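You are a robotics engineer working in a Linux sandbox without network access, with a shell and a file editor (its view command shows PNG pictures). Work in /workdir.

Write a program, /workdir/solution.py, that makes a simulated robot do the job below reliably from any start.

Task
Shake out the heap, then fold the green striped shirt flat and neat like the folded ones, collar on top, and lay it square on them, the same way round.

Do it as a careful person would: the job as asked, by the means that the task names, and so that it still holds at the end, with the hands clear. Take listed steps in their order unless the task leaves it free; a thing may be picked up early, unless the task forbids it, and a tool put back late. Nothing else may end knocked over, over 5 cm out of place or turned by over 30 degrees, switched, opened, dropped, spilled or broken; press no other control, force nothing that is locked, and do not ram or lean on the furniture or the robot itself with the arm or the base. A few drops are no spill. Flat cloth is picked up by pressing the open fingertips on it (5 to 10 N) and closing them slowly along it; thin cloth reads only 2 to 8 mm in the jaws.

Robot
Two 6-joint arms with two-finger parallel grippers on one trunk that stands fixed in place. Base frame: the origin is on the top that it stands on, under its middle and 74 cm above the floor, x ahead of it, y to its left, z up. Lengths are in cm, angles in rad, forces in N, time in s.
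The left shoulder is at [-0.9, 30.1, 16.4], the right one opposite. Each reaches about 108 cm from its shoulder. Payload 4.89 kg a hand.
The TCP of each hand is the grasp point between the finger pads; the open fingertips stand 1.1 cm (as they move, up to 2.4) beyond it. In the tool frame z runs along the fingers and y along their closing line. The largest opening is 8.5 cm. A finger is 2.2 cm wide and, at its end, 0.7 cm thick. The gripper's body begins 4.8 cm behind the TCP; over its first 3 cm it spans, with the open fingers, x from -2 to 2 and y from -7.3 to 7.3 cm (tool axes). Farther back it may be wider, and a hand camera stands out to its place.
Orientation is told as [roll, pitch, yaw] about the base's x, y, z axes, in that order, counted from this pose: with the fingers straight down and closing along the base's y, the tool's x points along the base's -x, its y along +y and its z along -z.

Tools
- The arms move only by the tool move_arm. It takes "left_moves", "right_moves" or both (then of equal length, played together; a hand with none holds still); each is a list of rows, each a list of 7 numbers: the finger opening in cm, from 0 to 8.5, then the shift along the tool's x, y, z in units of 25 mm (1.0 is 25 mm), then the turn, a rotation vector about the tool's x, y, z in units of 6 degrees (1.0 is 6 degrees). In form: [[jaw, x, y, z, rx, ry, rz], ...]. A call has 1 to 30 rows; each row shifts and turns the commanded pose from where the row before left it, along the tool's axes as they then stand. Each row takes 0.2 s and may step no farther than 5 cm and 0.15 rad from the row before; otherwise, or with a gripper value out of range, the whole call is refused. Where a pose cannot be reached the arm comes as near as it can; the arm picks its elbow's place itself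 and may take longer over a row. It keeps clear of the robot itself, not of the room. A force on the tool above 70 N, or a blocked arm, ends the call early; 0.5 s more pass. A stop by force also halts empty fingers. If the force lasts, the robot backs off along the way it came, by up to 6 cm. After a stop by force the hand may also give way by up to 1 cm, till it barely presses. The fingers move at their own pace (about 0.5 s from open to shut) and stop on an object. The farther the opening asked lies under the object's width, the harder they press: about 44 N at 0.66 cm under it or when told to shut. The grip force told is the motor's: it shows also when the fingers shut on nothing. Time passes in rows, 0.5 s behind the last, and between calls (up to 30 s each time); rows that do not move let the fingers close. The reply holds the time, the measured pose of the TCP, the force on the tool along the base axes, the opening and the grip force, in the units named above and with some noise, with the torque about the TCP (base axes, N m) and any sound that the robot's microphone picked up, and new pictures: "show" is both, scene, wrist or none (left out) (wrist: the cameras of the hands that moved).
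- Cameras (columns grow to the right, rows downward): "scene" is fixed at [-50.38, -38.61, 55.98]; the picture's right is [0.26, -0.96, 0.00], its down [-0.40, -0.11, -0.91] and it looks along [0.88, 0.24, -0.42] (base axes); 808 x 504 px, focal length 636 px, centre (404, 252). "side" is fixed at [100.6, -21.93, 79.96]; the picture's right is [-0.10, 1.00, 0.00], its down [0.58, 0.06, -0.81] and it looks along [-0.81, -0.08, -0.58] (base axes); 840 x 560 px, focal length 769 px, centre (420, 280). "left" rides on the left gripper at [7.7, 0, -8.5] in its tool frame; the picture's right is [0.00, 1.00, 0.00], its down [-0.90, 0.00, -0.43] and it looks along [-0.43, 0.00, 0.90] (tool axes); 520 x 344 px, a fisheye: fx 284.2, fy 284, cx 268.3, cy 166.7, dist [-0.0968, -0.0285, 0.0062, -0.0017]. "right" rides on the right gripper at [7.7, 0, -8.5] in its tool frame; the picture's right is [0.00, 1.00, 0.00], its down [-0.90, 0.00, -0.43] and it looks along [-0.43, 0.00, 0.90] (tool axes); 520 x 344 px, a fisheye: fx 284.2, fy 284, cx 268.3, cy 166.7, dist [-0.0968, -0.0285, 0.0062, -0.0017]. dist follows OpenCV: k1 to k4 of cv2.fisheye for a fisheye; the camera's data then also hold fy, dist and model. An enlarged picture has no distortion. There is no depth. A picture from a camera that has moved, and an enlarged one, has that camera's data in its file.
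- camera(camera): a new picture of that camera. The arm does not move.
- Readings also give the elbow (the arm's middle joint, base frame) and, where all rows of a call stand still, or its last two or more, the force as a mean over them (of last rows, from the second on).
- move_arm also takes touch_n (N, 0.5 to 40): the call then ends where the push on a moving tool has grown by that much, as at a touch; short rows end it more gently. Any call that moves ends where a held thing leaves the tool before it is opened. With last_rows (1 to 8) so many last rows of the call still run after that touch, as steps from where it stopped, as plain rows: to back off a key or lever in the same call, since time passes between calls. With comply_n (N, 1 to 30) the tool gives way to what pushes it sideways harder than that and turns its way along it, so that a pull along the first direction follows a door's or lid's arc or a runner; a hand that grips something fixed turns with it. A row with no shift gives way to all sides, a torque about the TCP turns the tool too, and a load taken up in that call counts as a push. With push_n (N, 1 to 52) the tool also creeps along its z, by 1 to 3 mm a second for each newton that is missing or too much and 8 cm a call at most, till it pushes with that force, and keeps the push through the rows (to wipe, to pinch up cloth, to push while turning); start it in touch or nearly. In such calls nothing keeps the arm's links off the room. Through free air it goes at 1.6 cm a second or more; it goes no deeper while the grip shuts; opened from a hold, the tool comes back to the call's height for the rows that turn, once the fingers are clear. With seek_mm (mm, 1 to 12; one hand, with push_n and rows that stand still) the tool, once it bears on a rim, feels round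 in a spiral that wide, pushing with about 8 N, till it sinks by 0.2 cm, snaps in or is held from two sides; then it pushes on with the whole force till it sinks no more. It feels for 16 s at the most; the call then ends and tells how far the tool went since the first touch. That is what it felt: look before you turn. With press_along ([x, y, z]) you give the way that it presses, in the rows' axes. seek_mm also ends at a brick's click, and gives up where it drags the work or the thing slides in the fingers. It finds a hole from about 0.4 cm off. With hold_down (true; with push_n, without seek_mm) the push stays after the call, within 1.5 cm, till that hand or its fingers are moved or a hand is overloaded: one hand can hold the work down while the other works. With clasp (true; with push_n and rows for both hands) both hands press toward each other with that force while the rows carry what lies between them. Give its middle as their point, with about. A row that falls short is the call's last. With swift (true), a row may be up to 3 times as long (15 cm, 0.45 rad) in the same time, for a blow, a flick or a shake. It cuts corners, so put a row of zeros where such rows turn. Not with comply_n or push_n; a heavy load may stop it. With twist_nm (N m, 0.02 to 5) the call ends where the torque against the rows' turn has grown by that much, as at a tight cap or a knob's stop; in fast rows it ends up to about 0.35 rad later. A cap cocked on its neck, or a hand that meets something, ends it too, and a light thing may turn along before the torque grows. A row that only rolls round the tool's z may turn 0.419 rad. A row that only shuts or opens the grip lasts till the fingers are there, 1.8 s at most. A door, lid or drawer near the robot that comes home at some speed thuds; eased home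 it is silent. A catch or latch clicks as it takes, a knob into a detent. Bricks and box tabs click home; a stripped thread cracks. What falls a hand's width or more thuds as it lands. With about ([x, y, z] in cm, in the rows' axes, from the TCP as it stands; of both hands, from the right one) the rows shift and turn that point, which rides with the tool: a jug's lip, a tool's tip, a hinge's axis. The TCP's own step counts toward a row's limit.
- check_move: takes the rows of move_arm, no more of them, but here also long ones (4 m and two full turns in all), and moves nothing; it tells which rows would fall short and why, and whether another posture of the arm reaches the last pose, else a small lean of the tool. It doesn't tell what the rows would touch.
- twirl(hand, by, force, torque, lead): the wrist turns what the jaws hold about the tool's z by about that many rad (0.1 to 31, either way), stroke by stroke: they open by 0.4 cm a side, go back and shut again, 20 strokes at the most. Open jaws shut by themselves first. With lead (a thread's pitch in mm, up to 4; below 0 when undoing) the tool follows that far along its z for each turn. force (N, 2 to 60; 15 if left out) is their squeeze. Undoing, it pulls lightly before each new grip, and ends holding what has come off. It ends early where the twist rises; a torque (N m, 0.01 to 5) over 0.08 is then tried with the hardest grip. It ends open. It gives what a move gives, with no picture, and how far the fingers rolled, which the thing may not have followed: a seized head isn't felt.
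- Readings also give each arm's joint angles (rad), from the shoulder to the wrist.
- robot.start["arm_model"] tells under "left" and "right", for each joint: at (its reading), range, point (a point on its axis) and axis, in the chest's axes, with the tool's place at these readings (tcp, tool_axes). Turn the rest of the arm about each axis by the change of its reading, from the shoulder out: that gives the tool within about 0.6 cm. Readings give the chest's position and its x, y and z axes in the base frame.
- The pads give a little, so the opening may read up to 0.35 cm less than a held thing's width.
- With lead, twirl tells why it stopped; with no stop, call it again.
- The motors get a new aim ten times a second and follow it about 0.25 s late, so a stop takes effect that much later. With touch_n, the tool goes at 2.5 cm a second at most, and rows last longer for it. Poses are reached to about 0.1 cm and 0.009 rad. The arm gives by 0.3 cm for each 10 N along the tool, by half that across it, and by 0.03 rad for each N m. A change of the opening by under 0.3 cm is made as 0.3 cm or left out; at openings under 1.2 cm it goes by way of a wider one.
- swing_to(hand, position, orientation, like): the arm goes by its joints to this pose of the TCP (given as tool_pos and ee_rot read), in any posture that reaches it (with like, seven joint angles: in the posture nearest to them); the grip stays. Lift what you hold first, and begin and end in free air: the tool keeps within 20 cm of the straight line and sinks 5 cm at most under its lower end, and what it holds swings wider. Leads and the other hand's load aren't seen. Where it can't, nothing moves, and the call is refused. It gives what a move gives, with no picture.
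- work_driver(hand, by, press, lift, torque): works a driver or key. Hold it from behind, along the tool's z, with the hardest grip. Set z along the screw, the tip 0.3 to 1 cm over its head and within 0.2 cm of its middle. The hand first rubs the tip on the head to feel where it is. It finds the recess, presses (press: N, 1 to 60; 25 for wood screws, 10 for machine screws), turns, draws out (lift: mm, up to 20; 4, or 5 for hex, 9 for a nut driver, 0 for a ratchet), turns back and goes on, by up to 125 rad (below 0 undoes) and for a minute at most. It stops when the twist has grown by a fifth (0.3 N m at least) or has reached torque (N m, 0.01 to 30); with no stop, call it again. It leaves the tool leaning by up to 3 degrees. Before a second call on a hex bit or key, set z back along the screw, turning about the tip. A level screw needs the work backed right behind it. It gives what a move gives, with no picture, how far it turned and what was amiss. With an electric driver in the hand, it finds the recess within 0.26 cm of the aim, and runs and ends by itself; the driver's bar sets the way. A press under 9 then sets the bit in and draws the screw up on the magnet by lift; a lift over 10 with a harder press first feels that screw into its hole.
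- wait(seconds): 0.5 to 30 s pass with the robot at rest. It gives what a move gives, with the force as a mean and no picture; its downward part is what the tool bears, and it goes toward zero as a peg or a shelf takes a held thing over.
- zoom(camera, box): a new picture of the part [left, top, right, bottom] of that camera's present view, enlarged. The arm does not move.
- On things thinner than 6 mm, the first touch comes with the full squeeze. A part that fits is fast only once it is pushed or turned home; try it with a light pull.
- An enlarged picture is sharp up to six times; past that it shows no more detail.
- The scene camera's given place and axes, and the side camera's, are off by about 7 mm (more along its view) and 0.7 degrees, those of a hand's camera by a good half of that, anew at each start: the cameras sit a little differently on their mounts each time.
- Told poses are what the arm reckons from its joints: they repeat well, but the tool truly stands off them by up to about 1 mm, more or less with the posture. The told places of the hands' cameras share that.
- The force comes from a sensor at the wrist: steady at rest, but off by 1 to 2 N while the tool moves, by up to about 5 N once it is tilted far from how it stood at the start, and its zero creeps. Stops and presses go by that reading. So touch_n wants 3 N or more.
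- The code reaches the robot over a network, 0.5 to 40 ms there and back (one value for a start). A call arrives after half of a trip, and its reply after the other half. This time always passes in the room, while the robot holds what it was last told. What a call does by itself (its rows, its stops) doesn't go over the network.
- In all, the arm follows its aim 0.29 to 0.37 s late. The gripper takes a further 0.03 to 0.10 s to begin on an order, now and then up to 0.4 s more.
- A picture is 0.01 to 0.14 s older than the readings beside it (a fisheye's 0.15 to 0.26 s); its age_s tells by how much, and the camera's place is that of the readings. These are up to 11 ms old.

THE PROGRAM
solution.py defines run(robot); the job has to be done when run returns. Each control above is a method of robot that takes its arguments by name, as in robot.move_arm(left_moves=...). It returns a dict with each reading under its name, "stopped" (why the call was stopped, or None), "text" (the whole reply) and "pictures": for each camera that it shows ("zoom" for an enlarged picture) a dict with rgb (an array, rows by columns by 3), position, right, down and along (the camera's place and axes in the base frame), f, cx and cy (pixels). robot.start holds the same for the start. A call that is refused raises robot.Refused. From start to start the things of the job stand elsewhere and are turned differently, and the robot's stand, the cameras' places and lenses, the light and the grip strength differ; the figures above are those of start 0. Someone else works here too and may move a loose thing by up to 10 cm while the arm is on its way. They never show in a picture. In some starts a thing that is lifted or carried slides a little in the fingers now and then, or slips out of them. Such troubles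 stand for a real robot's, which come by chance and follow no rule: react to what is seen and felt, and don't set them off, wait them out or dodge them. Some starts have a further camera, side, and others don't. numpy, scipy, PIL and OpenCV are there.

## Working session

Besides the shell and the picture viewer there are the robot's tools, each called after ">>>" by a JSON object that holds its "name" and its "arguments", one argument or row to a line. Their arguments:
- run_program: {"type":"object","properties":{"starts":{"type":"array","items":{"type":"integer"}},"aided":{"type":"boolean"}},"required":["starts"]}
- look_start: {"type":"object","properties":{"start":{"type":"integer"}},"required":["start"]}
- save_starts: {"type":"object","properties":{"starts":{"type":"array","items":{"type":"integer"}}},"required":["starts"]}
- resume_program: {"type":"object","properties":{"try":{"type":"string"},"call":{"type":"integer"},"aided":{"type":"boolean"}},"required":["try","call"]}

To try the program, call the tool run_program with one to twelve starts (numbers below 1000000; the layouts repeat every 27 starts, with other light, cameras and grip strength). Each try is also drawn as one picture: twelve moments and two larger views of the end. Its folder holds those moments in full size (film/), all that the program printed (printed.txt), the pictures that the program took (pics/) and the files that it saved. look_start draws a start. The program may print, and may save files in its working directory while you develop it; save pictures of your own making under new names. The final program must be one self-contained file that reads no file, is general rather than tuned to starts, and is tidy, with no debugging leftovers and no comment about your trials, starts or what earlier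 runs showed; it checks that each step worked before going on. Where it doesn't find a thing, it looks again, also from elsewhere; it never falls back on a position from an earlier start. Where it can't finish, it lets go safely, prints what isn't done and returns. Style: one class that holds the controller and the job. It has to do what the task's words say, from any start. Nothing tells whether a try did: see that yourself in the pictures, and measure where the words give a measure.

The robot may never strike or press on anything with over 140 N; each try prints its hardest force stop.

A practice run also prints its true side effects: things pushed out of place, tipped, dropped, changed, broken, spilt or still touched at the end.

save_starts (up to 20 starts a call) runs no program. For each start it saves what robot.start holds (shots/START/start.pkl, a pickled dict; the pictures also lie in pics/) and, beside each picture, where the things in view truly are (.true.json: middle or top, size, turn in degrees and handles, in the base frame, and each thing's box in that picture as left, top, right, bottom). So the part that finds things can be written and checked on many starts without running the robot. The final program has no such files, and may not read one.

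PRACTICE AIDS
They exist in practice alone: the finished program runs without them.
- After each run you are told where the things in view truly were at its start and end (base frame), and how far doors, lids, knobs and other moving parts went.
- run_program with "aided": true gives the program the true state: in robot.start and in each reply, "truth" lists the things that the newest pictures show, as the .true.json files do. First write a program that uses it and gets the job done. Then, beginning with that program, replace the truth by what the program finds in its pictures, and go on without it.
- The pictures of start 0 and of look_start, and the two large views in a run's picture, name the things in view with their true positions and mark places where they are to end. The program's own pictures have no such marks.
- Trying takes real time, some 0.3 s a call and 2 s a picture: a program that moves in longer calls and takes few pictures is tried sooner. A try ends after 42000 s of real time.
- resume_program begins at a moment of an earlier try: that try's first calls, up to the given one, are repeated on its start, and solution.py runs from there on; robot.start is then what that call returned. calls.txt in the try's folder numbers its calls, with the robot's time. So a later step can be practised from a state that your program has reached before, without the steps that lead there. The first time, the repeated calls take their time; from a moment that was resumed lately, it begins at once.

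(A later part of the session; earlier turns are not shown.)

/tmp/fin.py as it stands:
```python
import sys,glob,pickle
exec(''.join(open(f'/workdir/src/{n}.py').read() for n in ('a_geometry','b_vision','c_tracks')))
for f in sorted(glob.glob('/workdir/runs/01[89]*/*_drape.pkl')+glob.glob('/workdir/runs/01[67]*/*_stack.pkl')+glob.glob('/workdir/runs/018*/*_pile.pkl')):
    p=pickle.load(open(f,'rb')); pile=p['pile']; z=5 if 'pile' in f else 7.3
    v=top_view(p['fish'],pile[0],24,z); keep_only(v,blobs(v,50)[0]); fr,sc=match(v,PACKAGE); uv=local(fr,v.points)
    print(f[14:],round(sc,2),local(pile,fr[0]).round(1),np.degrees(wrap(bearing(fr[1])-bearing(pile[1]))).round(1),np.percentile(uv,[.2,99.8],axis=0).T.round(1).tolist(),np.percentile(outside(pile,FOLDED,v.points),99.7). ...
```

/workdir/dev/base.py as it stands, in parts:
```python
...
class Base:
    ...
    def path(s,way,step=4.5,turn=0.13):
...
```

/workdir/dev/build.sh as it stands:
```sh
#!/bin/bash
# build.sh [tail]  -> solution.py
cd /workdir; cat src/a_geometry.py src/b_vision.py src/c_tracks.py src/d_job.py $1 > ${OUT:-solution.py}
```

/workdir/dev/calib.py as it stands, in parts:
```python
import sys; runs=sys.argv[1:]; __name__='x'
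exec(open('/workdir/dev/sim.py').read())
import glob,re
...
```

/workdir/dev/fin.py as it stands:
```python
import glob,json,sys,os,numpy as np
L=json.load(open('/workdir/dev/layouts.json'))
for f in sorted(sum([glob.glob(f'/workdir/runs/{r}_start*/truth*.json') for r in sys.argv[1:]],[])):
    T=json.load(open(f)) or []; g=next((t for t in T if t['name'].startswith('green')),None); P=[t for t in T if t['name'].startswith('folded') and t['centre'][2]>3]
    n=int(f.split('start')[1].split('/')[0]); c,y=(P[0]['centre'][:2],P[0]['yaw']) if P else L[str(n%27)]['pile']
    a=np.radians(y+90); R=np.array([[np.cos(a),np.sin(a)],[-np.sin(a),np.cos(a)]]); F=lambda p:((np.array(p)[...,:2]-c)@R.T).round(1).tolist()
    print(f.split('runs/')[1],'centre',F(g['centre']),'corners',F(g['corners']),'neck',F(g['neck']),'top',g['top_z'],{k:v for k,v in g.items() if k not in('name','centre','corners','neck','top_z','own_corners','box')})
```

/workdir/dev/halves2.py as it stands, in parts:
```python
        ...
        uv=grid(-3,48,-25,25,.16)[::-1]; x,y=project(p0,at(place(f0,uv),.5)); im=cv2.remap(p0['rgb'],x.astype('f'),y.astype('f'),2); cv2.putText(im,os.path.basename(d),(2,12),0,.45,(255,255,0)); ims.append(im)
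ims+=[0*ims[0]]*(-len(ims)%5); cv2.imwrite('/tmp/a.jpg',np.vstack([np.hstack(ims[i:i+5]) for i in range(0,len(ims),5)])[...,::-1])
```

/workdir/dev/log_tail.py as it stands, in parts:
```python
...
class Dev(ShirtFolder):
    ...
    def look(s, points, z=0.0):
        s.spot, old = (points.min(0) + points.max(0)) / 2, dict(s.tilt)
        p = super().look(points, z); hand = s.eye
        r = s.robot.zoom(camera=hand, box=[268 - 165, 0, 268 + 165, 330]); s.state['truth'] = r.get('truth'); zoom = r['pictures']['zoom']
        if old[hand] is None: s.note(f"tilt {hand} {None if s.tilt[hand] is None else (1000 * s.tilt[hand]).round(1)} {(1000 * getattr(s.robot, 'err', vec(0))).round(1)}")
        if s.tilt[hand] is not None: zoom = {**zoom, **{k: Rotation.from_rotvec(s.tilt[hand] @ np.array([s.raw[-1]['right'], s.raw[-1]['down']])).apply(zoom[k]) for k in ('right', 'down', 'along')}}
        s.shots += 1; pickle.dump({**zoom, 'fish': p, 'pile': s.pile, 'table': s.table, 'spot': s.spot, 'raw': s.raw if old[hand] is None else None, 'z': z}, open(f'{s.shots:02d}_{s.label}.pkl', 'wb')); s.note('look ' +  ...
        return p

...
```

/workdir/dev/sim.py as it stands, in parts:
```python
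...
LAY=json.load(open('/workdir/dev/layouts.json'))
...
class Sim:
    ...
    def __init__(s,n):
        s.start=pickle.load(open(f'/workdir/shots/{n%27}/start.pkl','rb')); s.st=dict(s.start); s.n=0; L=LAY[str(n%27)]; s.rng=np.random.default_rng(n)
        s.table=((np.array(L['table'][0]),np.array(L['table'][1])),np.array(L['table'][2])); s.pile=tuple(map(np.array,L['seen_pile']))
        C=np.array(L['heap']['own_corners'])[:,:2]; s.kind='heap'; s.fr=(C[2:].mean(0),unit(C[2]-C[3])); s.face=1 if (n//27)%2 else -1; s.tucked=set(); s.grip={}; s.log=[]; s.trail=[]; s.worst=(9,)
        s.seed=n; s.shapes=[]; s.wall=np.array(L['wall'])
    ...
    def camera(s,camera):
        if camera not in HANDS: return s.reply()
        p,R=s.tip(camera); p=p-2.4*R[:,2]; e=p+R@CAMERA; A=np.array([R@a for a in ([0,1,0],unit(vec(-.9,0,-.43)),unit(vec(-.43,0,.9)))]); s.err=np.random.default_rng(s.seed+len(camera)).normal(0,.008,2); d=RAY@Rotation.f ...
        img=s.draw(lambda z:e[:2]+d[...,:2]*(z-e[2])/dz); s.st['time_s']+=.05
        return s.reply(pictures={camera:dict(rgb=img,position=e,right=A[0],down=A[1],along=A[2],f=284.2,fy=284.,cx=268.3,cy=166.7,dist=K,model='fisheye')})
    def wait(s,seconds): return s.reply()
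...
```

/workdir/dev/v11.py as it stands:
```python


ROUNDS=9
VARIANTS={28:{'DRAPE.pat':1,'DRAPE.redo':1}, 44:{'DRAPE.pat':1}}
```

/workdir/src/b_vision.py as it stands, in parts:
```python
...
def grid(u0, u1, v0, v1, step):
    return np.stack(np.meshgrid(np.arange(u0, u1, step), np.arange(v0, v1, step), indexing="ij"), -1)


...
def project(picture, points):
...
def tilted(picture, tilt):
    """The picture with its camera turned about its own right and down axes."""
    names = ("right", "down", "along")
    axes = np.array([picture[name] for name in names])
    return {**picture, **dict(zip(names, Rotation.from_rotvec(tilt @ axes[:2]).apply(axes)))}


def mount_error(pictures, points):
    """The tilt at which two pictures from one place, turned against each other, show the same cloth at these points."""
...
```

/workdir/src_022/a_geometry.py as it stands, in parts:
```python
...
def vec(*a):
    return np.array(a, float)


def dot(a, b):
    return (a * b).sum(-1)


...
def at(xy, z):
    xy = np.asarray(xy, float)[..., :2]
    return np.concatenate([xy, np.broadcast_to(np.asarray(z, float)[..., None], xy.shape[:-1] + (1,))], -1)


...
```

```bash
cd /workdir; sed -i "s/ {(1000 \* getattr(s.robot, 'err', vec(0))).round(1)}//" dev/log_tail.py; cat > /tmp/q.py <<'EOF'
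import sys; __name__='x'
exec(open('/workdir/dev/sim.py').read())
import glob
np.set_printoptions(suppress=True,precision=2,linewidth=200)
T={28:((38.2,-15.6),None),38:((26.9,-17.9),(29.9,28.1)),40:((20.8,19.4),(22,-19)),44:((11.7,16.4),(24.2,-19.7)),61:((16,-13.5),(44.5,9.6)),74:(None,None)}
ims=[]
for n,(heap,pile) in T.items():
    P=[]
    for f in sorted(glob.glob(f'/workdir/runs/023_start{n}/pics/*_left.png')+glob.glob(f'/workdir/runs/023_start{n}/pics/*_right.png'))[2:]:
        p=json.load(open(f[:-3]+'json')); p['rgb']=cv2.imread(f)[...,::-1].copy(); p['n']=os.path.basename(f); P.append(p)
    a,b=P[-2:]; c=vec(*(heap or LAY['20']['seen_pile'][0])); z=0 if heap else 5
    pts=at(c+grid(-26,26,-26,26,.4),z).reshape(-1,3); t0=time.time(); t=mount_error([a,b],pts)
    print(n,a['n'],b['n'],'turn %.0f'%np.degrees(np.arccos(np.dot(a['right'],b['right']))),np.subtract(a['position'],b['position']),None if t is None else 1000*t,'%.1fs'%(time.time()-t0))
    col=[]
    for tt in (np.zeros(2),t if t is not None else np.zeros(2)):
        xy=c+grid(-22,22,-22,22,.15); im=[cv2.remap(p['rgb'],*[x.astype('f') for x in project(tilted(p,tt),at(xy,z))],2) for p in (a,b)]
        col.append(np.clip(128+2*(im[0].astype(int)-im[1]),0,255).astype(np.uint8))
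    ims.append(np.vstack([im[0],*col]))
cv2.imwrite('/tmp/a.jpg',np.hstack(ims)[...,::-1])
EOF
python /tmp/q.py
```

```text
28 006_right.png 009_right.png turn nan [-0.13  0.09  0.02] [-1.91  2.79] 0.1s
38 007_left.png 011_left.png turn 150 [ 0.07  0.19 -0.12] [-6.23 -8.74] 0.1s
40 006_left.png 008_left.png turn 90 [ 0.    0.15 -0.06] [-7.51  1.08] 0.1s
44 006_left.png 008_left.png turn 120 [0.02 0.06 0.04] [4.25 8.89] 0.1s
61 006_left.png 010_left.png turn 120 [-0.02  0.03  0.01] [ -9.23 -16.09] 0.1s
74 006_left.png 009_left.png turn nan [-0.02  0.02 -0.11] [2.94 5.68] 0.1s/tmp/q.py:13: RuntimeWarning: invalid value encountered in arccos
  print(n,a['n'],b['n'],'turn %.0f'%np.degrees(np.arccos(np.dot(a['right'],b['right']))),np.subtract(a['position'],b['position']),None if t is None else 1000*t,'%.1fs'%(time.time()-t0))
```

View /tmp/a.jpg

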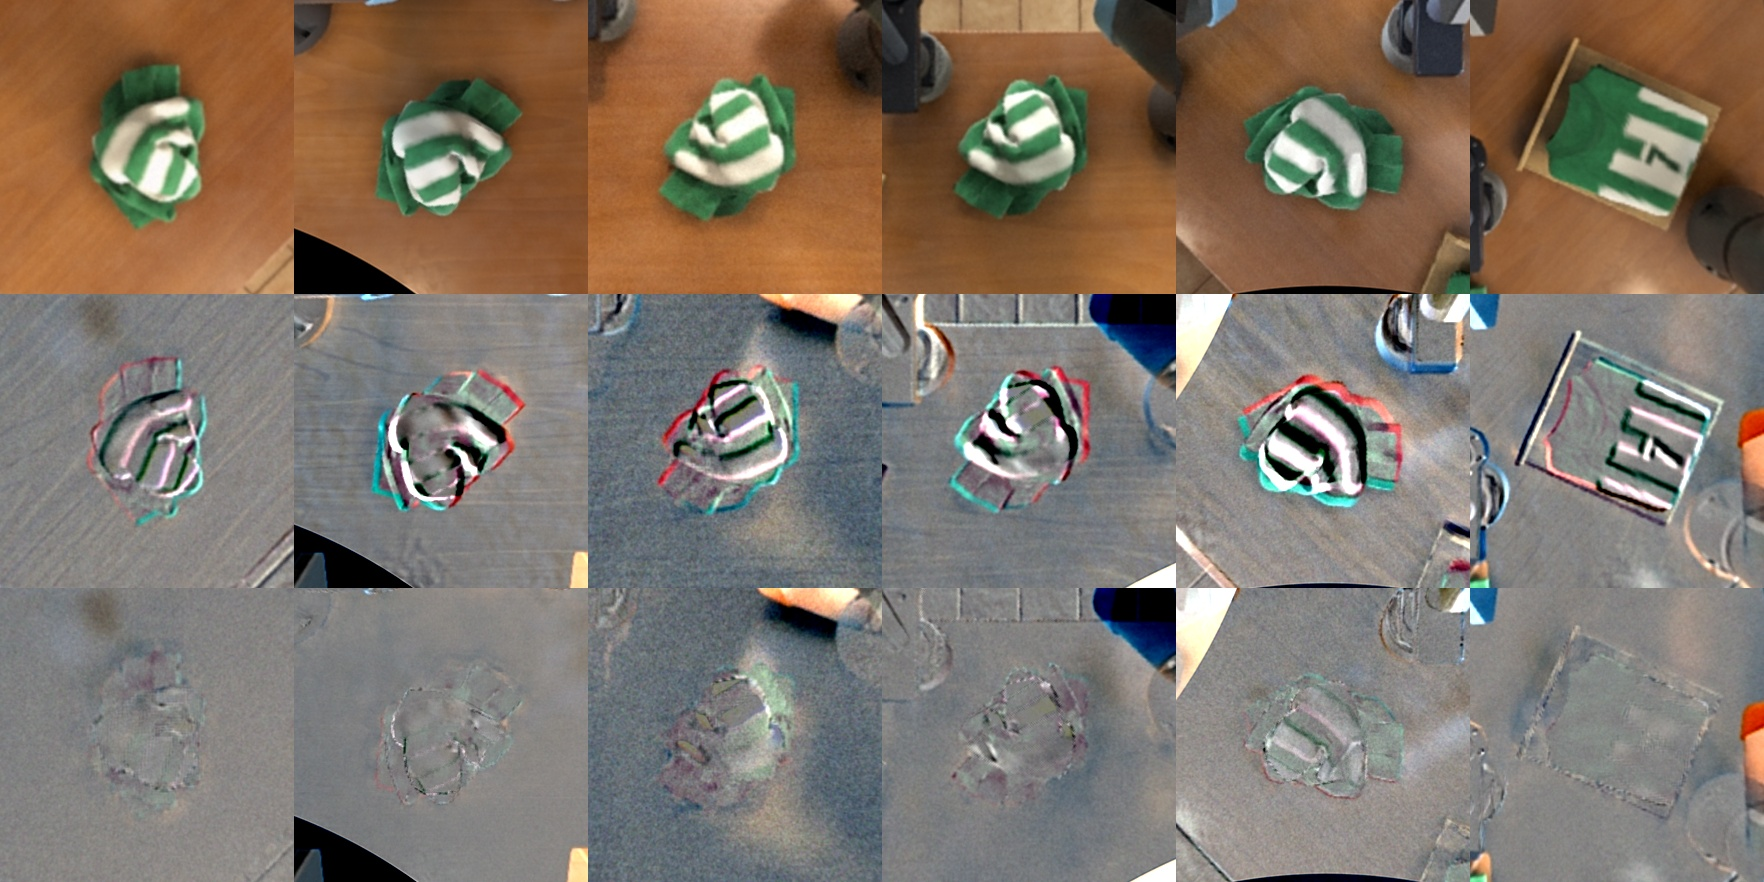

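```bash
cd /workdir; cat dev/v11.py dev/log_tail.py > /tmp/tail.py; dev/build.sh /tmp/tail.py; grep -n "getattr" solution.py | cut -c1-160
```

```text
321:    return sum(sample(view, getattr(view, name), xy) @ w for name, w in shape.layers.items())
327:    maps = {name: getattr(view, name)[::skip, ::skip].astype(np.float32) for name in shape.layers}
526:                           **{name: getattr(choices, name)[layer, n, tilts] for name in ("p", "R", "q", "links")})
1216:        s.eye = hand; s.raw = getattr(s, 'raw', [])[-1:] + [super().picture(hand)]
1263:        if r[0] and getattr(DRAPE, 'pat', 0):
1265:        if r[0] and getattr(DRAPE, 'redo', 0):
```

>>> {"name": "run_program", "arguments": {
  "starts": [28,38,40,44,61,74],
  "aided": true
}}

```text
start 28: the program ran to its end; ended at 333 s after 167 calls; force stops 0; side effects: none; picture: runs/024_start28/film.png
truly, at the start (base frame, cm): green striped shirt middle [38.2, -15.6, 3.2], its own corners (two of the hem, then the upper outer ends) [[43.4, -9.5, 0.1], [38.9, -15.3, 0.1], [27.6, -12.3, 0.1], [47.6, -16.9, 0.1]], the middle of its top edge [30.8, -20.1, 0.5], 21% lying open
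truly, at the end (base frame, cm): green striped shirt middle [28.1, -10.6, 0.5], its own corners (two of the hem, then the upper outer ends) [[54.1, -12.5, 0.2], [41.6, 12.9, 0.5], [12.2, 1.6, 0.8], [27.5, -29.0, 0.8]], the middle of its top edge [11.0, -19.9, 0.2], 92% lying open; folded striped shirt middle [14.2, 20.1, 3.9], turned 130.0 degrees; folded striped shirt middle [14.3, 20.9, 1.8], turned 128.0 degrees; shirt board middle [13.8, 20.4, 2.3], turned 129.0 degrees
Not done:
the shirt is not neat on the pile

start 38: the program ran to its end; ended at 144 s after 67 calls; force stops 0; side effects: none; picture: runs/024_start38/film.png
truly, at the start (base frame, cm): green striped shirt middle [26.9, -17.9, 3.2], its own corners (two of the hem, then the upper outer ends) [[34.9, -17.4, 0.1], [27.6, -18.2, 0.1], [21.9, -8.1, 0.1], [32.5, -25.6, 0.1]], the middle of its top edge [18.5, -15.8, 0.5], 20% lying open; folded striped shirt middle [29.9, 28.1, 3.9], turned 86.0 degrees; folded striped shirt middle [30.5, 28.6, 1.8], turned 84.0 degrees
truly, at the end (base frame, cm): green striped shirt middle [30.4, 28.1, 6.5], its own corners (two of the hem, then the upper outer ends) [[21.1, 26.0, 5.8], [20.0, 32.3, 5.1], [27.3, 28.6, 5.6], [31.1, 28.6, 6.5]], the middle of its top edge [19.4, 28.3, 5.5], 27% lying open; folded striped shirt middle [29.9, 28.1, 3.9], turned 86.0 degrees
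The shirt lies folded on the pile.

start 40: the program ran to its end; ended at 234 s after 100 calls; force stops 2, the hardest at 150 N; side effects: none; picture: runs/024_start40/film.png
truly, at the start (base frame, cm): green striped shirt middle [20.8, 19.4, 3.2], its own corners (two of the hem, then the upper outer ends) [[12.9, 17.9, 0.1], [20.1, 19.6, 0.1], [27.0, 10.2, 0.1], [14.3, 26.3, 0.1]], the middle of its top edge [29.4, 18.2, 0.5], 20% lying open; folded striped shirt middle [22.0, -19.0, 3.9], turned -95.0 degrees; shirt board middle [22.2, -19.5, 2.3], turned -97.0 degrees; folded striped shirt middle [21.4, -19.5, 1.8], turned -98.0 degrees
truly, at the end (base frame, cm): green striped shirt middle [30.9, 12.2, 1.1], its own corners (two of the hem, then the upper outer ends) [[37.7, -10.7, 3.2], [55.5, 12.0, 1.3], [32.1, 36.0, 1.6], [18.4, 8.5, 2.3]], the middle of its top edge [28.7, 15.4, 0.2], 66% lying open; folded striped shirt middle [22.0, -19.0, 3.9], turned -95.0 degrees; shirt board middle [22.2, -19.5, 2.3], turned -97.0 degrees; folded striped shirt middle [21.4, -19.5, 1.8], turned -98.0 degrees
Not done:
the shirt is not neat on the pile
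an arm has met something (stopped in row 4 (right hand): the force on the tool passed its limit at 148 N (the readings are from after the stop); the commanded pose is now the measured one)
an arm has met something (stopped in row 4 (right hand): the force on the tool passed its limit at 150 N (the readings are from after the stop); the commanded pose is now the measured one)

start 44: the program ran to its end; ended at 293 s after 122 calls; force stops 1, the hardest at 145 N; side effects: none; picture: runs/024_start44/film.png
truly, at the start (base frame, cm): green striped shirt middle [11.7, 16.4, 3.2], its own corners (two of the hem, then the upper outer ends) [[3.8, 14.9, 0.1], [11.0, 16.6, 0.1], [17.8, 7.1, 0.1], [5.2, 23.3, 0.1]], the middle of its top edge [20.3, 15.2, 0.5], 20% lying open; folded striped shirt middle [24.2, -19.7, 3.9], turned -111.0 degrees
truly, at the end (base frame, cm): green striped shirt middle [22.8, -19.3, 6.5], its own corners (two of the hem, then the upper outer ends) [[32.7, -20.7, 5.2], [30.7, -22.5, 5.1], [26.6, -19.2, 5.0], [24.2, -22.0, 7.3]], the middle of its top edge [33.4, -22.8, 5.4], 26% lying open; folded striped shirt middle [23.1, -19.9, 3.9], turned -108.0 degrees; folded striped shirt middle [22.3, -20.3, 1.8], turned -111.0 degrees; shirt board middle [23.0, -20.5, 2.3], turned -109.0 degrees
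Not done:
the shirt is not neat on the pile
an arm has met something (stopped in row 4 (right hand): the force on the tool passed its limit at 145 N (the readings are from after the stop); the commanded pose is now the measured one)

start 61: the program ran to its end; ended at 255 s after 116 calls; force stops 0; side effects: none; picture: runs/024_start61/film.png
truly, at the start (base frame, cm): green striped shirt middle [16.0, -13.5, 3.2], its own corners (two of the hem, then the upper outer ends) [[21.0, -19.7, 0.1], [16.1, -14.3, 0.1], [21.0, -3.7, 0.1], [13.0, -22.6, 0.1]], the middle of its top edge [12.8, -5.4, 0.5], 21% lying open; folded striped shirt middle [44.5, 9.6, 3.9], turned 69.0 degrees; folded striped shirt middle [45.3, 9.9, 1.8], turned 67.0 degrees; shirt board middle [44.5, 10.1, 2.3], turned 68.0 degrees
truly, at the end (base frame, cm): green striped shirt middle [66.8, 28.7, 1.0], its own corners (two of the hem, then the upper outer ends) [[63.8, 54.8, 0.2], [41.4, 31.8, 1.1], [61.5, 6.1, 0.6], [83.5, 31.6, 0.8]], the middle of its top edge [70.7, 24.9, 0.2], 71% lying open; folded striped shirt middle [44.5, 9.5, 3.9], turned 69.0 degrees; folded striped shirt middle [45.2, 9.9, 1.8], turned 67.0 degrees; shirt board middle [44.5, 10.1, 2.3], turned 68.0 degrees
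Not done:
the shirt is not neat on the pile
an arm is held up
an arm is held up

start 74: the program ran to its end; ended at 171 s after 74 calls; force stops 0; side effects: none; picture: runs/024_start74/film.png
truly, at the start (base frame, cm): green striped shirt middle [26.6, -2.2, 3.2], its own corners (two of the hem, then the upper outer ends) [[31.2, 4.3, 0.1], [27.2, -1.9, 0.1], [15.7, 0.1, 0.1], [36.0, -2.7, 0.1]], the middle of its top edge [19.6, -7.4, 0.5], 21% lying open
truly, at the end (base frame, cm): green striped shirt middle [-8.7, 25.0, 6.5], its own corners (two of the hem, then the upper outer ends) [[-7.1, 12.6, 5.1], [-9.9, 18.4, 5.1], [-10.3, 25.3, 5.8], [-11.3, 22.4, 6.6]], the middle of its top edge [-14.1, 14.0, 5.6], 28% lying open; folded striped shirt middle [-9.3, 23.5, 3.9], turned 157.0 degrees; folded striped shirt middle [-9.7, 24.2, 1.8], turned 154.0 degrees; shirt board middle [-9.9, 23.5, 2.3], turned 156.0 degrees
The shirt lies folded on the pile.
```

```bash
cd /workdir; for n in 40 44; do echo == $n; cut -d'|' -f1 runs/024_start$n/log.txt | grep -E "cost|seen|SHORT|shut|RELEASE|inspect|tilt|hang|laid|pat" | cut -c1-330; done
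```

```text
== 40
[tilt left [-7.7  2.5]] t=11 r=44 
[drag cost 0.2 right sw0 [0 0]/[0 0]] t=11 r=44 
[shut True] t=22 r=358 l:[25.2 19.1 47.8] w=8.51 g=0 F=[ 1  0 -1] r:[19.5 20.6  3.8] w=1.48 g=38 F=[-1  0  9] 
[hang] t=23 r=447 l:[25.2 19.1 47.8] w=8.51 g=0 F=[ 0  0 -1] r:[19.6 20.5  4.4] w=1.4 g=34 F=[0 0 0] 
[laid] t=26 r=660 l:[25.2 19.1 47.8] w=8.51 g=0 F=[ 0  0 -1] r:[34.5 32.5  4.2] w=1.4 g=35 F=[-1 -1  5] 
[seen halved 0.18/0.35 area 316  u [21.6 40.1]] t=31 r=761 
[shake cost 4.4 left sw45 [-11  11]/[-11  11] right sw0 [0 0]/[ 15 -14]] t=31 r=766 
[shut True] t=47 r=917 l:[28.1 38.1  3. ] w=0.45 g=41 F=[ 2 -1  5] r:[41.6 22.2  2.6] w=0.45 g=13 F=[0 2 7] 
[hang] t=57 r=1271 l:[62.7 18.9 46.2] w=0.39 g=41 F=[-1 -3  2] r:[ 45.2 -14.4  47.4] w=0.45 g=13 F=[ 0  0 -1] 
[laid] t=61 r=1400 l:[32.5 32.7  4.8] w=0.39 g=41 F=[ 1 -1  1] r:[16.7  7.7  4.8] w=0.45 g=12 F=[1 0 2] 
[seen halved 0.30/0.57 area 793  u [20.8 48.2]] t=68 r=1472 
[spread cost 1.5 right sw0 [0 0]/[15  0] left sw0 [0 0]/[  0 -15]] t=68 r=1476 
[shut True] t=82 r=1652 l:[53.4 21.2  2.7] w=0.39 g=11 F=[0 1 2] r:[41.1  0.4  2.6] w=0.36 g=8 F=[-1 -1  5] 
[hang] t=90 r=1910 l:[29.5 42.  52.2] w=0.39 g=11 F=[ 1  0 -1] r:[53.9 33.6 51.7] w=0.31 g=6 F=[-4  2 -3] 
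[laid] t=96 r=2029 l:[17.6 -2.7  3.9] w=0.36 g=10 F=[ 1  0 -1] r:[42.5 -9.6  3.7] w=0.31 g=6 F=[-1  0 -1] 
[seen flat 0.81/0.76 area 1266 [[-16.1, 14.0], [-20.4, 15.2], [-22.2, 15.9]] u [ 1.1 40.5]] t=102 r=2091 
[shake cost 2.1 right sw0 [-15   0]/[ 15 -14] left sw0 [0 0]/[0 0]] t=102 r=2095 
[shut True] t=118 r=2258 l:[56.3 16.3  2.6] w=0.36 g=41 F=[ 0 -1  4] r:[20.8 23.3  3.1] w=0.67 g=9 F=[-2 -1  5] 
[hang] t=127 r=2465 l:[ 38.1 -24.6  47.3] w=0.31 g=41 F=[-1  0 -1] r:[10.1  1.6 47.1] w=0.64 g=7 F=[-1  1 -2] 
[laid] t=131 r=2590 l:[60.3  2.7  4.8] w=0.31 g=41 F=[0 0 0] r:[37.8 24.2  4.7] w=0.64 g=7 F=[0 1 0] 
[seen flat 0.66/0.60 area 983 [[-9.2, 15.9], [-15.5, 15.3], [-19.4, 14.0]] u [ 0.7 35.9]] t=139 r=2669 
[spread cost 1.9 left sw0 [0 0]/[ 0 15] right sw0 [0 0]/[-15   0]] t=139 r=2673 
[shut True] t=154 r=2871 l:[35.6 23.4  3. ] w=0.39 g=41 F=[1 1 3] r:[16.5  8.9  2.7] w=0.45 g=14 F=[-2  0  6] 
[hang] t=162 r=3209 l:[29.5 42.  52.3] w=0.36 g=42 F=[ 2 -1 -1] r:[53.9 33.7 51.6] w=0.39 g=13 F=[-4  1 -3] 
[laid] t=167 r=3373 l:[17.5 -2.3  3.6] w=0.36 g=41 F=[2 0 0] r:[42.6 -9.7  3.8] w=0.39 g=13 F=[-2  1 -1] 
[seen flat 0.79/0.63 area 1199 [[-16.2, 15.0], [-16.5, 15.2], [-24.8, 12.1]] u [ 0.  37.4]] t=173 r=3413 
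[shake cost 6.3 right sw0 [-15   0]/[-15   0] left sw-45 [-21 -21]/[0 0]] t=173 r=3419 
[shut True] t=192 r=3654 l:[25.6 35.5  2.8] w=0.28 g=40 F=[ 2 -1  3] r:[17.6 -1.   3.2] w=0.81 g=6 F=[2 1 4] 
[hang] t=200 r=4002 l:[62.9 19.4 46.7] w=0.28 g=41 F=[-2 -3  2] r:[ 45.2 -14.3  47.4] w=0.81 g=5 F=[ 2  2 -1] 
[laid] t=204 r=4121 l:[32.2 33.1  4.9] w=0.28 g=41 F=[ 0 -1  0] r:[17.2  7.3  4.8] w=0.81 g=4 F=[ 1 -1  1] 
[seen halved 0.63/0.64 area 982 [[15.4, 21.6], [-15.0, 16.0], [-14.6, 16.5]] u [ 3.1 37.4]] t=210 r=4179 
[spread cost 0.8 right sw0 [0 0]/[-15   0] left sw0 [0 0]/[-15   0]] t=210 r=4182 
[RELEASE timeError: an arm has met something (stopped in row 4 (right hand): the force on the tool passed its limit at 148 N (the readings are from after the stop); the commanded pose is now the measured one) ] t=218 r=4222 l:[54.1 11.1  6.4] w=2.97 g=0 F=[0 0 0] r:[38.2 -9.9  6.8] w=3.33 g=1 F=[-1  0  4] 
[seen halved 0.63/0.64 area 987 [[15.2, 21.8], [-15.0, 16.1], [-14.6, 16.6]] u [ 3.1 37.4]] t=223 r=4252 
[spread cost 0.8 right sw0 [0 0]/[-15   0] left sw0 [0 0]/[-15   0]] t=223 r=4255 
[RELEASE timeError: an arm has met something (stopped in row 4 (right hand): the force on the tool passed its limit at 150 N (the readings are from after the stop); the commanded pose is now the measured one) ] t=231 r=4291 l:[54.1 11.1  6.5] w=3.05 g=0 F=[0 0 0] r:[38.1 -9.8  6.8] w=3.33 g=2 F=[-1 -1  3] 
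== 44
[tilt left [7.4 8.6]] t=15 r=47 
[drag cost 0.2 right sw0 [0 0]/[0 0]] t=15 r=48 
[shut True] t=28 r=431 l:[22.2  6.8 47.5] w=8.53 g=0 F=[-2  0 -1] r:[ 9.  18.1  3.4] w=0.86 g=37 F=[-1  1  8] 
[hang] t=29 r=508 l:[22.2  6.8 47.5] w=8.53 g=0 F=[-2  0 -1] r:[ 9.  17.9  4.5] w=0.86 g=37 F=[0 0 0] 
[laid] t=33 r=749 l:[22.2  6.8 47.5] w=8.53 g=0 F=[-2  0 -1] r:[33. 36.  4.] w=0.86 g=37 F=[-1  0  2] 
[seen halved 0.20/0.33 area 303  u [22.2 40.4]] t=39 r=836 
[shake cost 4.3 left sw45 [-11  11]/[0 0] right sw0 [0 0]/[15  0]] t=39 r=840 
[shut True] t=53 r=979 l:[29.  41.4  3. ] w=0.5 g=37 F=[ 1 -1  5] r:[38.6 23.3  2.6] w=0.4 g=10 F=[0 2 4] 
[hang] t=62 r=1331 l:[62.7 15.8 46.2] w=0.47 g=37 F=[ 0 -2  4] r:[ 45.2 -17.4  47.3] w=0.4 g=10 F=[0 0 0] 
[laid] t=66 r=1463 l:[32.3 30.2  4.9] w=0.47 g=37 F=[0 0 1] r:[17.2  4.2  4.8] w=0.4 g=9 F=[0 0 0] 
[seen halved 0.28/0.56 area 751  u [22.1 49.1]] t=71 r=1524 
[spread cost 1.4 right sw0 [0 0]/[15  0] left sw0 [0 0]/[  0 -15]] t=71 r=1531 
[shut True] t=88 r=1742 l:[52.5 18.7  2.6] w=0.32 g=37 F=[-1  2  6] r:[41.2 -2.4  2.6] w=0.36 g=14 F=[-2  0  5] 
[hang] t=96 r=1977 l:[39.4 42.8 52.3] w=0.32 g=37 F=[ 2 -2  0] r:[60.6 28.5 51.4] w=0.36 g=15 F=[-3  2 -1] 
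[laid] t=101 r=2107 l:[16.8  2.5  3.9] w=0.32 g=37 F=[1 0 0] r:[ 38.9 -10.8   3.9] w=0.36 g=14 F=[-2  2  0] 
[seen halved 0.75/0.76 area 1202 [[-13.7, 15.5], [-14.7, 19.3], [-21.6, 20.7]] u [ 4.1 41.4]] t=107 r=2147 
[shake cost 2.6 right sw0 [-15   0]/[0 0] left sw0 [0 0]/[15 14]] t=107 r=2151 
[shut True] t=126 r=2298 l:[59.   7.8  2.6] w=0.43 g=12 F=[ 1 -1  4] r:[25.  28.5  2.8] w=0.4 g=10 F=[-3  1  7] 
[hang] t=134 r=2527 l:[ 46.9 -24.2  47.3] w=0.43 g=12 F=[0 1 1] r:[11.9 -4.8 47.4] w=0.36 g=9 F=[-1  0  0] 
[laid] t=138 r=2650 l:[60.3  8.3  4.7] w=0.43 g=11 F=[1 0 1] r:[33.2 23.2  4.7] w=0.36 g=9 F=[-1 -1  0] 
[seen halved 0.51/0.62 area 898 [None, [-14.5, 16.0], [-15.8, 15.6]] u [18.6 52.3]] t=146 r=2729 
[shake cost 1.8 left sw0 [0 0]/[0 0] right sw0 [0 0]/[15  0]] t=146 r=2732 
[RELEASE timeError: an arm has met something (stopped in row 4 (right hand): the force on the tool passed its limit at 145 N (the readings are from after the stop); the commanded pose is now the measured one) ] t=153 r=2773 l:[33.1 23.6  6.8] w=3.56 g=0 F=[0 0 0] r:[ 41.2 -16.3   6.8] w=3.53 g=0 F=[-1  1  4] 
[seen halved 0.51/0.62 area 900 [None, [-14.5, 16.0], [-15.9, 15.6]] u [18.9 52.4]] t=158 r=2835 
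[spread cost 1.1 right sw0 [0 0]/[-15   0] left sw0 [0 0]/[-15   0]] t=158 r=2842 
[shut False] t=176 r=2997 l:[ 41.9 -16.8   3. ] w=0.0 g=29 F=[0 0 0] r:[20.6 -5.6  3.1] w=0.14 g=37 F=[-1  0  0] 
[laid] t=176 r=2997 l:[ 41.9 -16.8   3. ] w=0.0 g=29 F=[0 0 0] r:[20.6 -5.6  3.1] w=0.14 g=37 F=[-1  0  0] 
[seen halved 0.47/0.55 area 881  u [12.  46.7]] t=187 r=3083 
[spread cost 1.1 right sw0 [0 0]/[-15   0] left sw0 [0 0]/[-15   0]] t=187 r=3090 
[shut True] t=206 r=3240 l:[ 43.3 -13.5   2.6] w=0.22 g=36 F=[ 2 -2  8] r:[21.2 -5.9  2.7] w=0.47 g=4 F=[-3  2  9] 
[hang] t=213 r=3401 l:[54.2 39.5 52.1] w=0.22 g=37 F=[-1  0  0] r:[27.5 38.2 51.1] w=0.32 g=37 F=[-2  1  0] 
[laid] t=219 r=3566 l:[54.1 -7.1  3.9] w=0.22 g=37 F=[0 0 0] r:[27.8 -6.8  3.7] w=0.32 g=36 F=[-1  0  0] 
[seen flat 0.90/0.78 area 1309 [[-15.1, 14.7], [-15.8, 16.2], [-17.2, 20.4]] u [ 0.5 41.9]] t=227 r=3638 
[halve cost 0.7 left sw0 [0 0]/[  0 -15] right sw0 [0 0]/[  0 -15]] t=227 r=3641 
[shut True] t=244 r=3824 l:[30.9 12.9  2.6] w=0.43 g=8 F=[2 0 7] r:[54.9  8.8  2.6] w=0.43 g=10 F=[-2  1  5] 
[hang] t=250 r=4031 l:[63.2  5.7 28.3] w=0.4 g=6 F=[1 1 3] r:[ 47.2 -12.4  29.1] w=0.4 g=9 F=[0 0 0] 
[laid] t=254 r=4123 l:[42.1 26.9  3.7] w=0.4 g=5 F=[0 0 2] r:[25.1  9.9  3.8] w=0.4 g=9 F=[-1  0  0] 
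[seen halved 0.47/0.93 area 742 [None, [-16.0, 16.2], [-20.0, 20.3]] u [21.2 43.1]] t=258 r=4163 
[SHORT None ] t=263 r=4179 l:[  5.4 -13.8  53.1] w=8.53 g=0 F=[0 0 1] r:[ 43.1 -11.2  48.3] w=8.53 g=0 F=[0 0 0] 
[drape cost 1.7 left sw0 [15  0]/[15 14] right sw0 [0 0]/[ 0 30]] t=265 r=4189 
[shut True] t=280 r=4377 l:[41.4 23.8  2.9] w=0.83 g=6 F=[ 2 -3 13] r:[52.4 13.   2.8] w=0.65 g=21 F=[-3  3 14] 
[hang] t=286 r=4520 l:[ 15.9 -14.8  40.1] w=0.76 g=4 F=[0 0 0] r:[ 30.3 -18.4  40.2] w=0.61 g=19 F=[0 0 1] 
[laid] t=292 r=4640 l:[17.2 -9.8  9.1] w=0.76 g=4 F=[0 0 2] r:[ 31.8 -14.    8.9] w=0.61 g=19 F=[ 0 -1  1] 
```

```bash
cd /workdir; for n in 28 38 61 74; do echo == $n; cut -d'|' -f1 runs/024_start$n/log.txt | grep -E "cost|seen|SHORT|shut|RELEASE|inspect|tilt|pat" | cut -c1-230; done; python dev/fin.py 024
```

```text
== 28
[tilt right [-2.4  2.4]] t=15 r=52 
[shake cost 1.1 left sw0 [0 0]/[-15   0] right sw0 [0 0]/[0 0]] t=15 r=54 
[shut True] t=29 r=241 l:[ 27.6 -12.9   2.7] w=0.4 g=46 F=[ 0 -1  5] r:[ 47.9 -16.6   2.8] w=0.45 g=10 F=[0 0 5] 
[seen halved 0.54/0.62 area 864 [None, [-15.8, 16.1], [-15.5, 16.2]] u [ 8.3 37.4]] t=46 r=904 
[spread cost 1.8 right sw0 [0 0]/[-15   0] left sw0 [0 0]/[0 0]] t=46 r=906 
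[shut True] t=58 r=1062 l:[31.1  6.9  2.7] w=0.28 g=14 F=[-2  1  6] r:[48.5 -9.8  2.7] w=0.28 g=14 F=[-1 -3  4] 
[seen flat 0.91/0.77 area 1420 [[-15.8, 15.8], [-15.9, 16.1], [-22.7, 19.8]] u [ 0.  42.8]] t=74 r=1450 
[halve cost 1.5 right sw0 [0 0]/[  0 -15] left sw0 [0 0]/[  0 -15]] t=74 r=1456 
[shut True] t=91 r=1639 l:[23.3  0.6  2.7] w=0.33 g=13 F=[ 1 -2  6] r:[ 35.6 -20.6   2.7] w=0.45 g=13 F=[-1  2  7] 
[seen halved 0.46/0.91 area 773 [None, [-16.3, 16.0], [-19.7, 20.7]] u [20.8 43.2]] t=103 r=1945 
[tilt left [-1.  -1.9]] t=111 r=1976 
[drape cost 4.7 right sw0 [30  0]/[15 57] left sw0 [0 0]/[ 0 30]] t=111 r=1976 
[shut True] t=124 r=2196 l:[ 27.9 -17.8   2.8] w=0.72 g=19 F=[ 2  1 11] r:[ 42.5 -13.8   3. ] w=0.72 g=15 F=[ 0  2 12] 
[inspect True [0.5 0. ]] t=140 r=2632 
[patting] t=152 r=2774 l:[25.2 20.   8.2] w=0.45 g=0 F=[2 2 6] r:[13.9  9.9  8.6] w=0.45 g=0 F=[-1  0  1] 
[patted] t=153 r=2820 l:[25.7 20.3 19.3] w=0.45 g=0 F=[ 1  1 -1] r:[13.8  9.8 19.9] w=0.45 g=0 F=[0 0 0] 
[patting] t=168 r=2966 l:[ 3.6 20.3  8.7] w=0.45 g=0 F=[-1  0  2] r:[15.9 30.9  8.8] w=0.45 g=0 F=[0 2 4] 
[patted] t=169 r=3005 l:[ 3.3 20.  19.5] w=0.45 g=0 F=[0 0 1] r:[16.4 31.  19.5] w=0.45 g=0 F=[-1  1  3] 
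[inspect True [ 0.6 -0.1]] t=173 r=3020 
[shake cost 3.2 left sw0 [30  0]/[30  0] right sw0 [0 0]/[0 0]] t=173 r=3022 
[shut True] t=189 r=3310 l:[24.6 20.   8.2] w=0.4 g=11 F=[-3  0  9] r:[13.6 10.1  8.3] w=0.35 g=15 F=[1 1 3] 
[seen halved 0.25/0.50 area 662  u [22.1 49.4]] t=207 r=3683 
[shake cost 1.3 left sw0 [0 0]/[-15   0] right sw0 [15  0]/[0 0]] t=207 r=3686 
[shut True] t=224 r=4013 l:[38.   3.6  2.7] w=0.35 g=46 F=[ 0 -1  3] r:[ 20.3 -22.1   3. ] w=0.35 g=19 F=[0 2 6] 
[seen halved 0.31/0.48 area 1016  u [23.9 56.3]] t=243 r=4360 
[spread cost 0.7 right sw0 [0 0]/[15  0] left sw0 [0 0]/[15  0]] t=243 r=4363 
[shut True] t=255 r=4446 l:[ 52.  -12.8   2.6] w=0.33 g=13 F=[0 1 5] r:[ 35.4 -30.4   2.6] w=0.25 g=46 F=[-2  0  5] 
[seen flat 0.78/0.68 area 1219 [[-12.3, 12.9], [-15.2, 12.5], [-22.7, 14.3]] u [ 0.7 43.5]] t=272 r=4637 
[shake cost 2.9 right sw0 [-30   0]/[-15 -14] left sw0 [0 0]/[0 0]] t=272 r=4641 
[shut True] t=291 r=4823 l:[23.5 10.6  2.7] w=0.35 g=46 F=[-1 -2  6] r:[ 23.3 -24.5   2.8] w=0.33 g=9 F=[-1  0 10] 
[seen halved 0.61/0.62 area 925 [[12.4, 17.0], [-15.7, 15.8], [-16.0, 16.1]] u [ 1.6 37. ]] t=307 r=5052 
[spread cost 2.0 right sw0 [0 0]/[-15   0] left sw0 [0 0]/[0 0]] t=307 r=5055 
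[shut True] t=321 r=5158 l:[48.6 -1.2  2.7] w=0.35 g=46 F=[-1  1  6] r:[ 56.7 -23.8   2.7] w=0.2 g=46 F=[-1 -1  5] 
== 38
[tilt left [-6.5 -8.9]] t=20 r=64 
[shake cost 2.0 left sw0 [0 0]/[-15 -14] right sw0 [-15   0]/[15  0]] t=20 r=66 
[shut True] t=32 r=352 l:[21.5 -8.4  2.6] w=0.4 g=41 F=[ 0 -1  5] r:[ 32.9 -25.9   2.8] w=0.4 g=13 F=[1 0 4] 
[seen halved 0.52/0.64 area 851 [None, [-15.9, 16.0], [-15.6, 16.0]] u [ 6.9 37.4]] t=50 r=969 
[spread cost 1.3 right sw0 [0 0]/[-15  29] left sw0 [0 0]/[-15   0]] t=50 r=973 
[shut True] t=62 r=1134 l:[44.8  7.2  2.6] w=0.4 g=14 F=[0 1 4] r:[ 47.  -16.8   2.7] w=0.33 g=8 F=[ 0 -1  5] 
[seen flat 0.92/0.79 area 1384 [[-15.9, 15.8], [-15.9, 15.9], [-20.0, 18.8]] u [ 0.2 42.7]] t=80 r=1472 
[halve cost 3.7 left sw0 [0 0]/[-15  14] right sw0 [0 0]/[  0 -30]] t=80 r=1478 
[shut True] t=97 r=1744 l:[ 16.6 -13.8   2.6] w=0.35 g=40 F=[2 0 8] r:[39.8 -7.4  2.7] w=0.28 g=41 F=[1 2 7] 
[seen halved 0.47/0.93 area 752 [None, [-16.3, 16.0], [-19.3, 20.4]] u [21.  43.5]] t=111 r=2097 
[drape cost 3.4 right sw0 [15  0]/[30 26] left sw0 [0 0]/[15 29]] t=115 r=2112 
[shut True] t=126 r=2272 l:[ 17.7 -11.4   2.8] w=0.8 g=13 F=[ 5  0 14] r:[ 32.5 -15.    2.9] w=0.68 g=15 F=[-3  2 19] 
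[inspect True [ 0.6 -0.2]] t=144 r=2787 
== 61
[tilt left [ -9.7 -16.2]] t=18 r=54 
[drag cost 0.2 left sw0 [0 0]/[0 0]] t=18 r=55 
[shut True] t=28 r=347 l:[ 15.8 -14.6   4. ] w=0.92 g=46 F=[-1  2  9] r:[42.  -7.1 43.2] w=8.53 g=0 F=[0 0 0] 
[SHORT None ] t=34 r=770 l:[ 33.7 -17.4  11.9] w=8.53 g=0 F=[0 0 0] r:[42.5 -7.1 43.4] w=8.53 g=0 F=[0 0 0] 
[SHORT None ] t=35 r=773 l:[ 33.6 -17.5  12.2] w=8.53 g=0 F=[0 0 0] r:[42.9 -7.  43.4] w=8.53 g=0 F=[0 0 0] 
[SHORT None ] t=36 r=776 l:[ 33.6 -17.5  12.4] w=8.53 g=0 F=[ 0  0 -1] r:[43.3 -6.8 43.6] w=8.53 g=0 F=[0 0 0] 
[RELEASE e, dict.fromkeys(HANDS, 8.5))     ~~~~~~~~~~~^^^^^^^^^^^^^^^^^^^^^^^^^^^^^^^^^^^^   File "solution.py", line 607, in travel     raise RuntimeError("an arm is held up") RuntimeError: an arm is held up ] t=36 r=776 l:[ 33.6
[SHORT None ] t=38 r=783 l:[ 33.6 -17.5  12.7] w=3.99 g=0 F=[ 0  0 -1] r:[43.3 -6.8 43.6] w=8.53 g=0 F=[0 0 0] 
[SHORT None ] t=40 r=789 l:[ 33.6 -17.5  12.7] w=8.53 g=0 F=[ 0  0 -1] r:[43.7 -6.5 43.6] w=8.53 g=0 F=[0 0 0] 
[SHORT None ] t=41 r=793 l:[ 33.6 -17.5  12.9] w=8.53 g=0 F=[0 0 0] r:[44.  -6.3 43.6] w=8.53 g=0 F=[0 0 0] 
[SHORT None ] t=42 r=796 l:[ 33.6 -17.6  13.2] w=8.53 g=0 F=[0 0 0] r:[44.3 -6.2 43.8] w=8.53 g=0 F=[0 0 0] 
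[RELEASE e, dict.fromkeys(HANDS, 8.5))     ~~~~~~~~~~~^^^^^^^^^^^^^^^^^^^^^^^^^^^^^^^^^^^^   File "solution.py", line 607, in travel     raise RuntimeError("an arm is held up") RuntimeError: an arm is held up ] t=42 r=796 l:[ 33.6
[SHORT None ] t=43 r=801 l:[ 33.6 -17.6  14.2] w=8.53 g=0 F=[0 0 0] r:[44.7 -6.3 44.2] w=8.53 g=0 F=[ 0  0 -1] 
[SHORT None ] t=44 r=804 l:[ 33.4 -17.6  15.2] w=8.53 g=0 F=[0 0 0] r:[44.7 -6.6 44.8] w=8.53 g=0 F=[1 0 0] 
[seen halved 0.23/0.39 area 358  u [19.7 40.6]] t=50 r=831 
[shake cost 13.6 right sw-45 [21 21]/[-17  42] left sw45 [ 11 -11]/[32  9]] t=50 r=847 
[shut True] t=77 r=1014 l:[ 27.9 -26.    3. ] w=0.48 g=29 F=[ 1 -2  7] r:[39.6 -6.8  2.8] w=0.32 g=12 F=[1 1 3] 
[SHORT None ] t=90 r=1466 l:[18.4 43.2  8.8] w=0.36 g=46 F=[-1 -1  4] r:[49.  51.1  8.3] w=0.27 g=11 F=[1 0 3] 
[SHORT None ] t=91 r=1496 l:[18.4 43.2  8.8] w=0.36 g=46 F=[-1 -1  4] r:[48.2 52.3  6.9] w=0.27 g=12 F=[1 0 3] 
[seen halved 0.64/0.65 area 972 [None, [-17.4, 24.0], [-15.8, 16.0]] u [19.5 50.8]] t=97 r=1679 
[shake cost 1.5 left sw0 [0 0]/[ 0 15] right sw0 [0 0]/[ 0 15]] t=97 r=1695 
[shut True] t=124 r=2304 l:[42.  51.8  2.8] w=0.44 g=46 F=[ 1 -2  5] r:[47.5 25.6  2.8] w=0.4 g=9 F=[0 2 6] 
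[SHORT stopped in row 1 (right hand): the force on the tool changed by as much as was asked; the commanded pose now l ] t=131 r=2479 l:[59.2 55.8 47. ] w=0.4 g=46 F=[-3 -2 -1] r:[37.  33.5 46.8] w=0.36 g=9 F=[5 4 2] 
[seen halved 0.55/0.55 area 928  u [20.5 53. ]] t=142 r=2753 
[shake cost 1.8 left sw0 [0 0]/[-30  26] right sw0 [0 0]/[ 0 15]] t=142 r=2755 
[shut True] t=154 r=2943 l:[69.8 50.8  2.9] w=0.44 g=46 F=[ 0 -2  5] r:[63.7 11.   2.8] w=0.36 g=13 F=[0 2 8] 
[seen halved 0.43/0.62 area 662 [[-4.5, -2.5], [-17.2, 5.8], [-16.1, 18.3]] u [ 4.2 39.9]] t=169 r=3292 
[shake cost 6.8 left sw0 [-30   0]/[-30  26] right sw0 [-30   0]/[-15  14]] t=169 r=3294 
[shut True] t=185 r=3464 l:[36.3 64.7  2.9] w=0.48 g=46 F=[0 0 3] r:[56.  34.6  3. ] w=0.53 g=9 F=[-1  2  9] 
[seen halved 0.28/0.52 area 941  u [21.9 54.7]] t=203 r=4027 
[spread cost 1.5 right sw0 [0 0]/[-15   0] left sw0 [0 0]/[0 0]] t=203 r=4028 
[shut True] t=215 r=4154 l:[63.8 46.8  2.7] w=0.36 g=20 F=[-1  1  5] r:[56.5 23.8  2.8] w=0.23 g=46 F=[ 2 -2  6] 
[seen flat 0.83/0.79 area 1179 [[-15.9, 16.0], [-16.2, 16.8], [-13.1, 17.7]] u [ 1.2 39.7]] t=230 r=4443 
[shake cost 0.7 left sw0 [0 0]/[ 0 15] right sw0 [0 0]/[ 0 15]] t=230 r=4444 
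[shut True] t=241 r=4555 l:[68.3 45.   3.1] w=0.53 g=45 F=[0 1 4] r:[52.9 19.8  3.5] w=0.44 g=16 F=[2 4 6] 
== 74
[tilt left [2.7 5.5]] t=16 r=56 
[shake cost 3.2 left sw45 [-11  11]/[-11  11] right sw0 [0 0]/[0 0]] t=20 r=78 
[shut True] t=37 r=461 l:[16.6  0.2  2.8] w=0.31 g=10 F=[-1  1  4] r:[36.1 -2.3  2.8] w=0.44 g=13 F=[1 1 6] 
[tilt right [-4.8 -1.4]] t=66 r=1026 
[seen halved 0.63/0.64 area 917 [None, [-16.0, 16.0], [-15.6, 16.2]] u [ 6.4 37.3]] t=66 r=1027 
[spread cost 0.7 right sw0 [0 0]/[-15   0] left sw0 [0 0]/[-15   0]] t=66 r=1029 
[shut True] t=79 r=1222 l:[34.3  4.6  2.6] w=0.31 g=38 F=[-2  1  6] r:[ 50.  -13.8   2.6] w=0.31 g=4 F=[ 1 -2  5] 
[seen flat 0.92/0.78 area 1340 [[-15.9, 14.7], [-15.9, 15.3], [-17.9, 17.8]] u [-0.  42.7]] t=99 r=1589 
[halve cost 2.2 right sw0 [-15   0]/[-15 -29] left sw0 [0 0]/[  0 -15]] t=99 r=1596 
[shut True] t=117 r=1818 l:[40.6  1.6  2.6] w=0.36 g=15 F=[-1 -1  7] r:[19.1 -9.   2.8] w=0.36 g=13 F=[1 0 4] 
[seen halved 0.46/0.92 area 765 [None, [-16.3, 15.1], [-21.7, 21.5]] u [21.2 44. ]] t=131 r=2121 
[drape cost 10.2 right sw0 [30  0]/[ 0 60] left sw0 [0 0]/[-15   0]] t=136 r=2139 
[shut True] t=150 r=2336 l:[ 25.9 -21.1   2.8] w=0.68 g=24 F=[-2  0 17] r:[ 40.1 -16.8   2.9] w=0.73 g=9 F=[1 2 9] 
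[inspect True [-0.7 -0.1]] t=171 r=2966 
024_start28/truth06.json centre [-0.9, -0.4] corners [[9.6, 9.2], [-10.9, 8.5], [-10.6, -8.5], [9.6, -9.7]] neck [10.3, 0.2] top 9.3 {'lies_open': 0.28}
024_start28/truth07.json centre [-0.8, -0.5] corners [[9.6, 9.1], [-10.9, 8.5], [-11.2, -8.2], [9.6, -9.8]] neck [10.4, 0.1] top 8.3 {'lies_open': 0.29}
024_start38/truth06.json centre [-0.5, -0.0] corners [[9.1, 9.5], [-10.8, 8.1], [-10.3, -6.9], [10.1, -9.6]] neck [10.5, 0.5] top 9.1 {'lies_open': 0.27}
024_start74/truth07.json centre [-1.6, -0.0] corners [[9.5, -8.3], [8.9, 9.4], [-11.1, 8.9], [-12.7, -8.0]] neck [10.6, -0.7] top 9.3 {'lies_open': 0.28}
```

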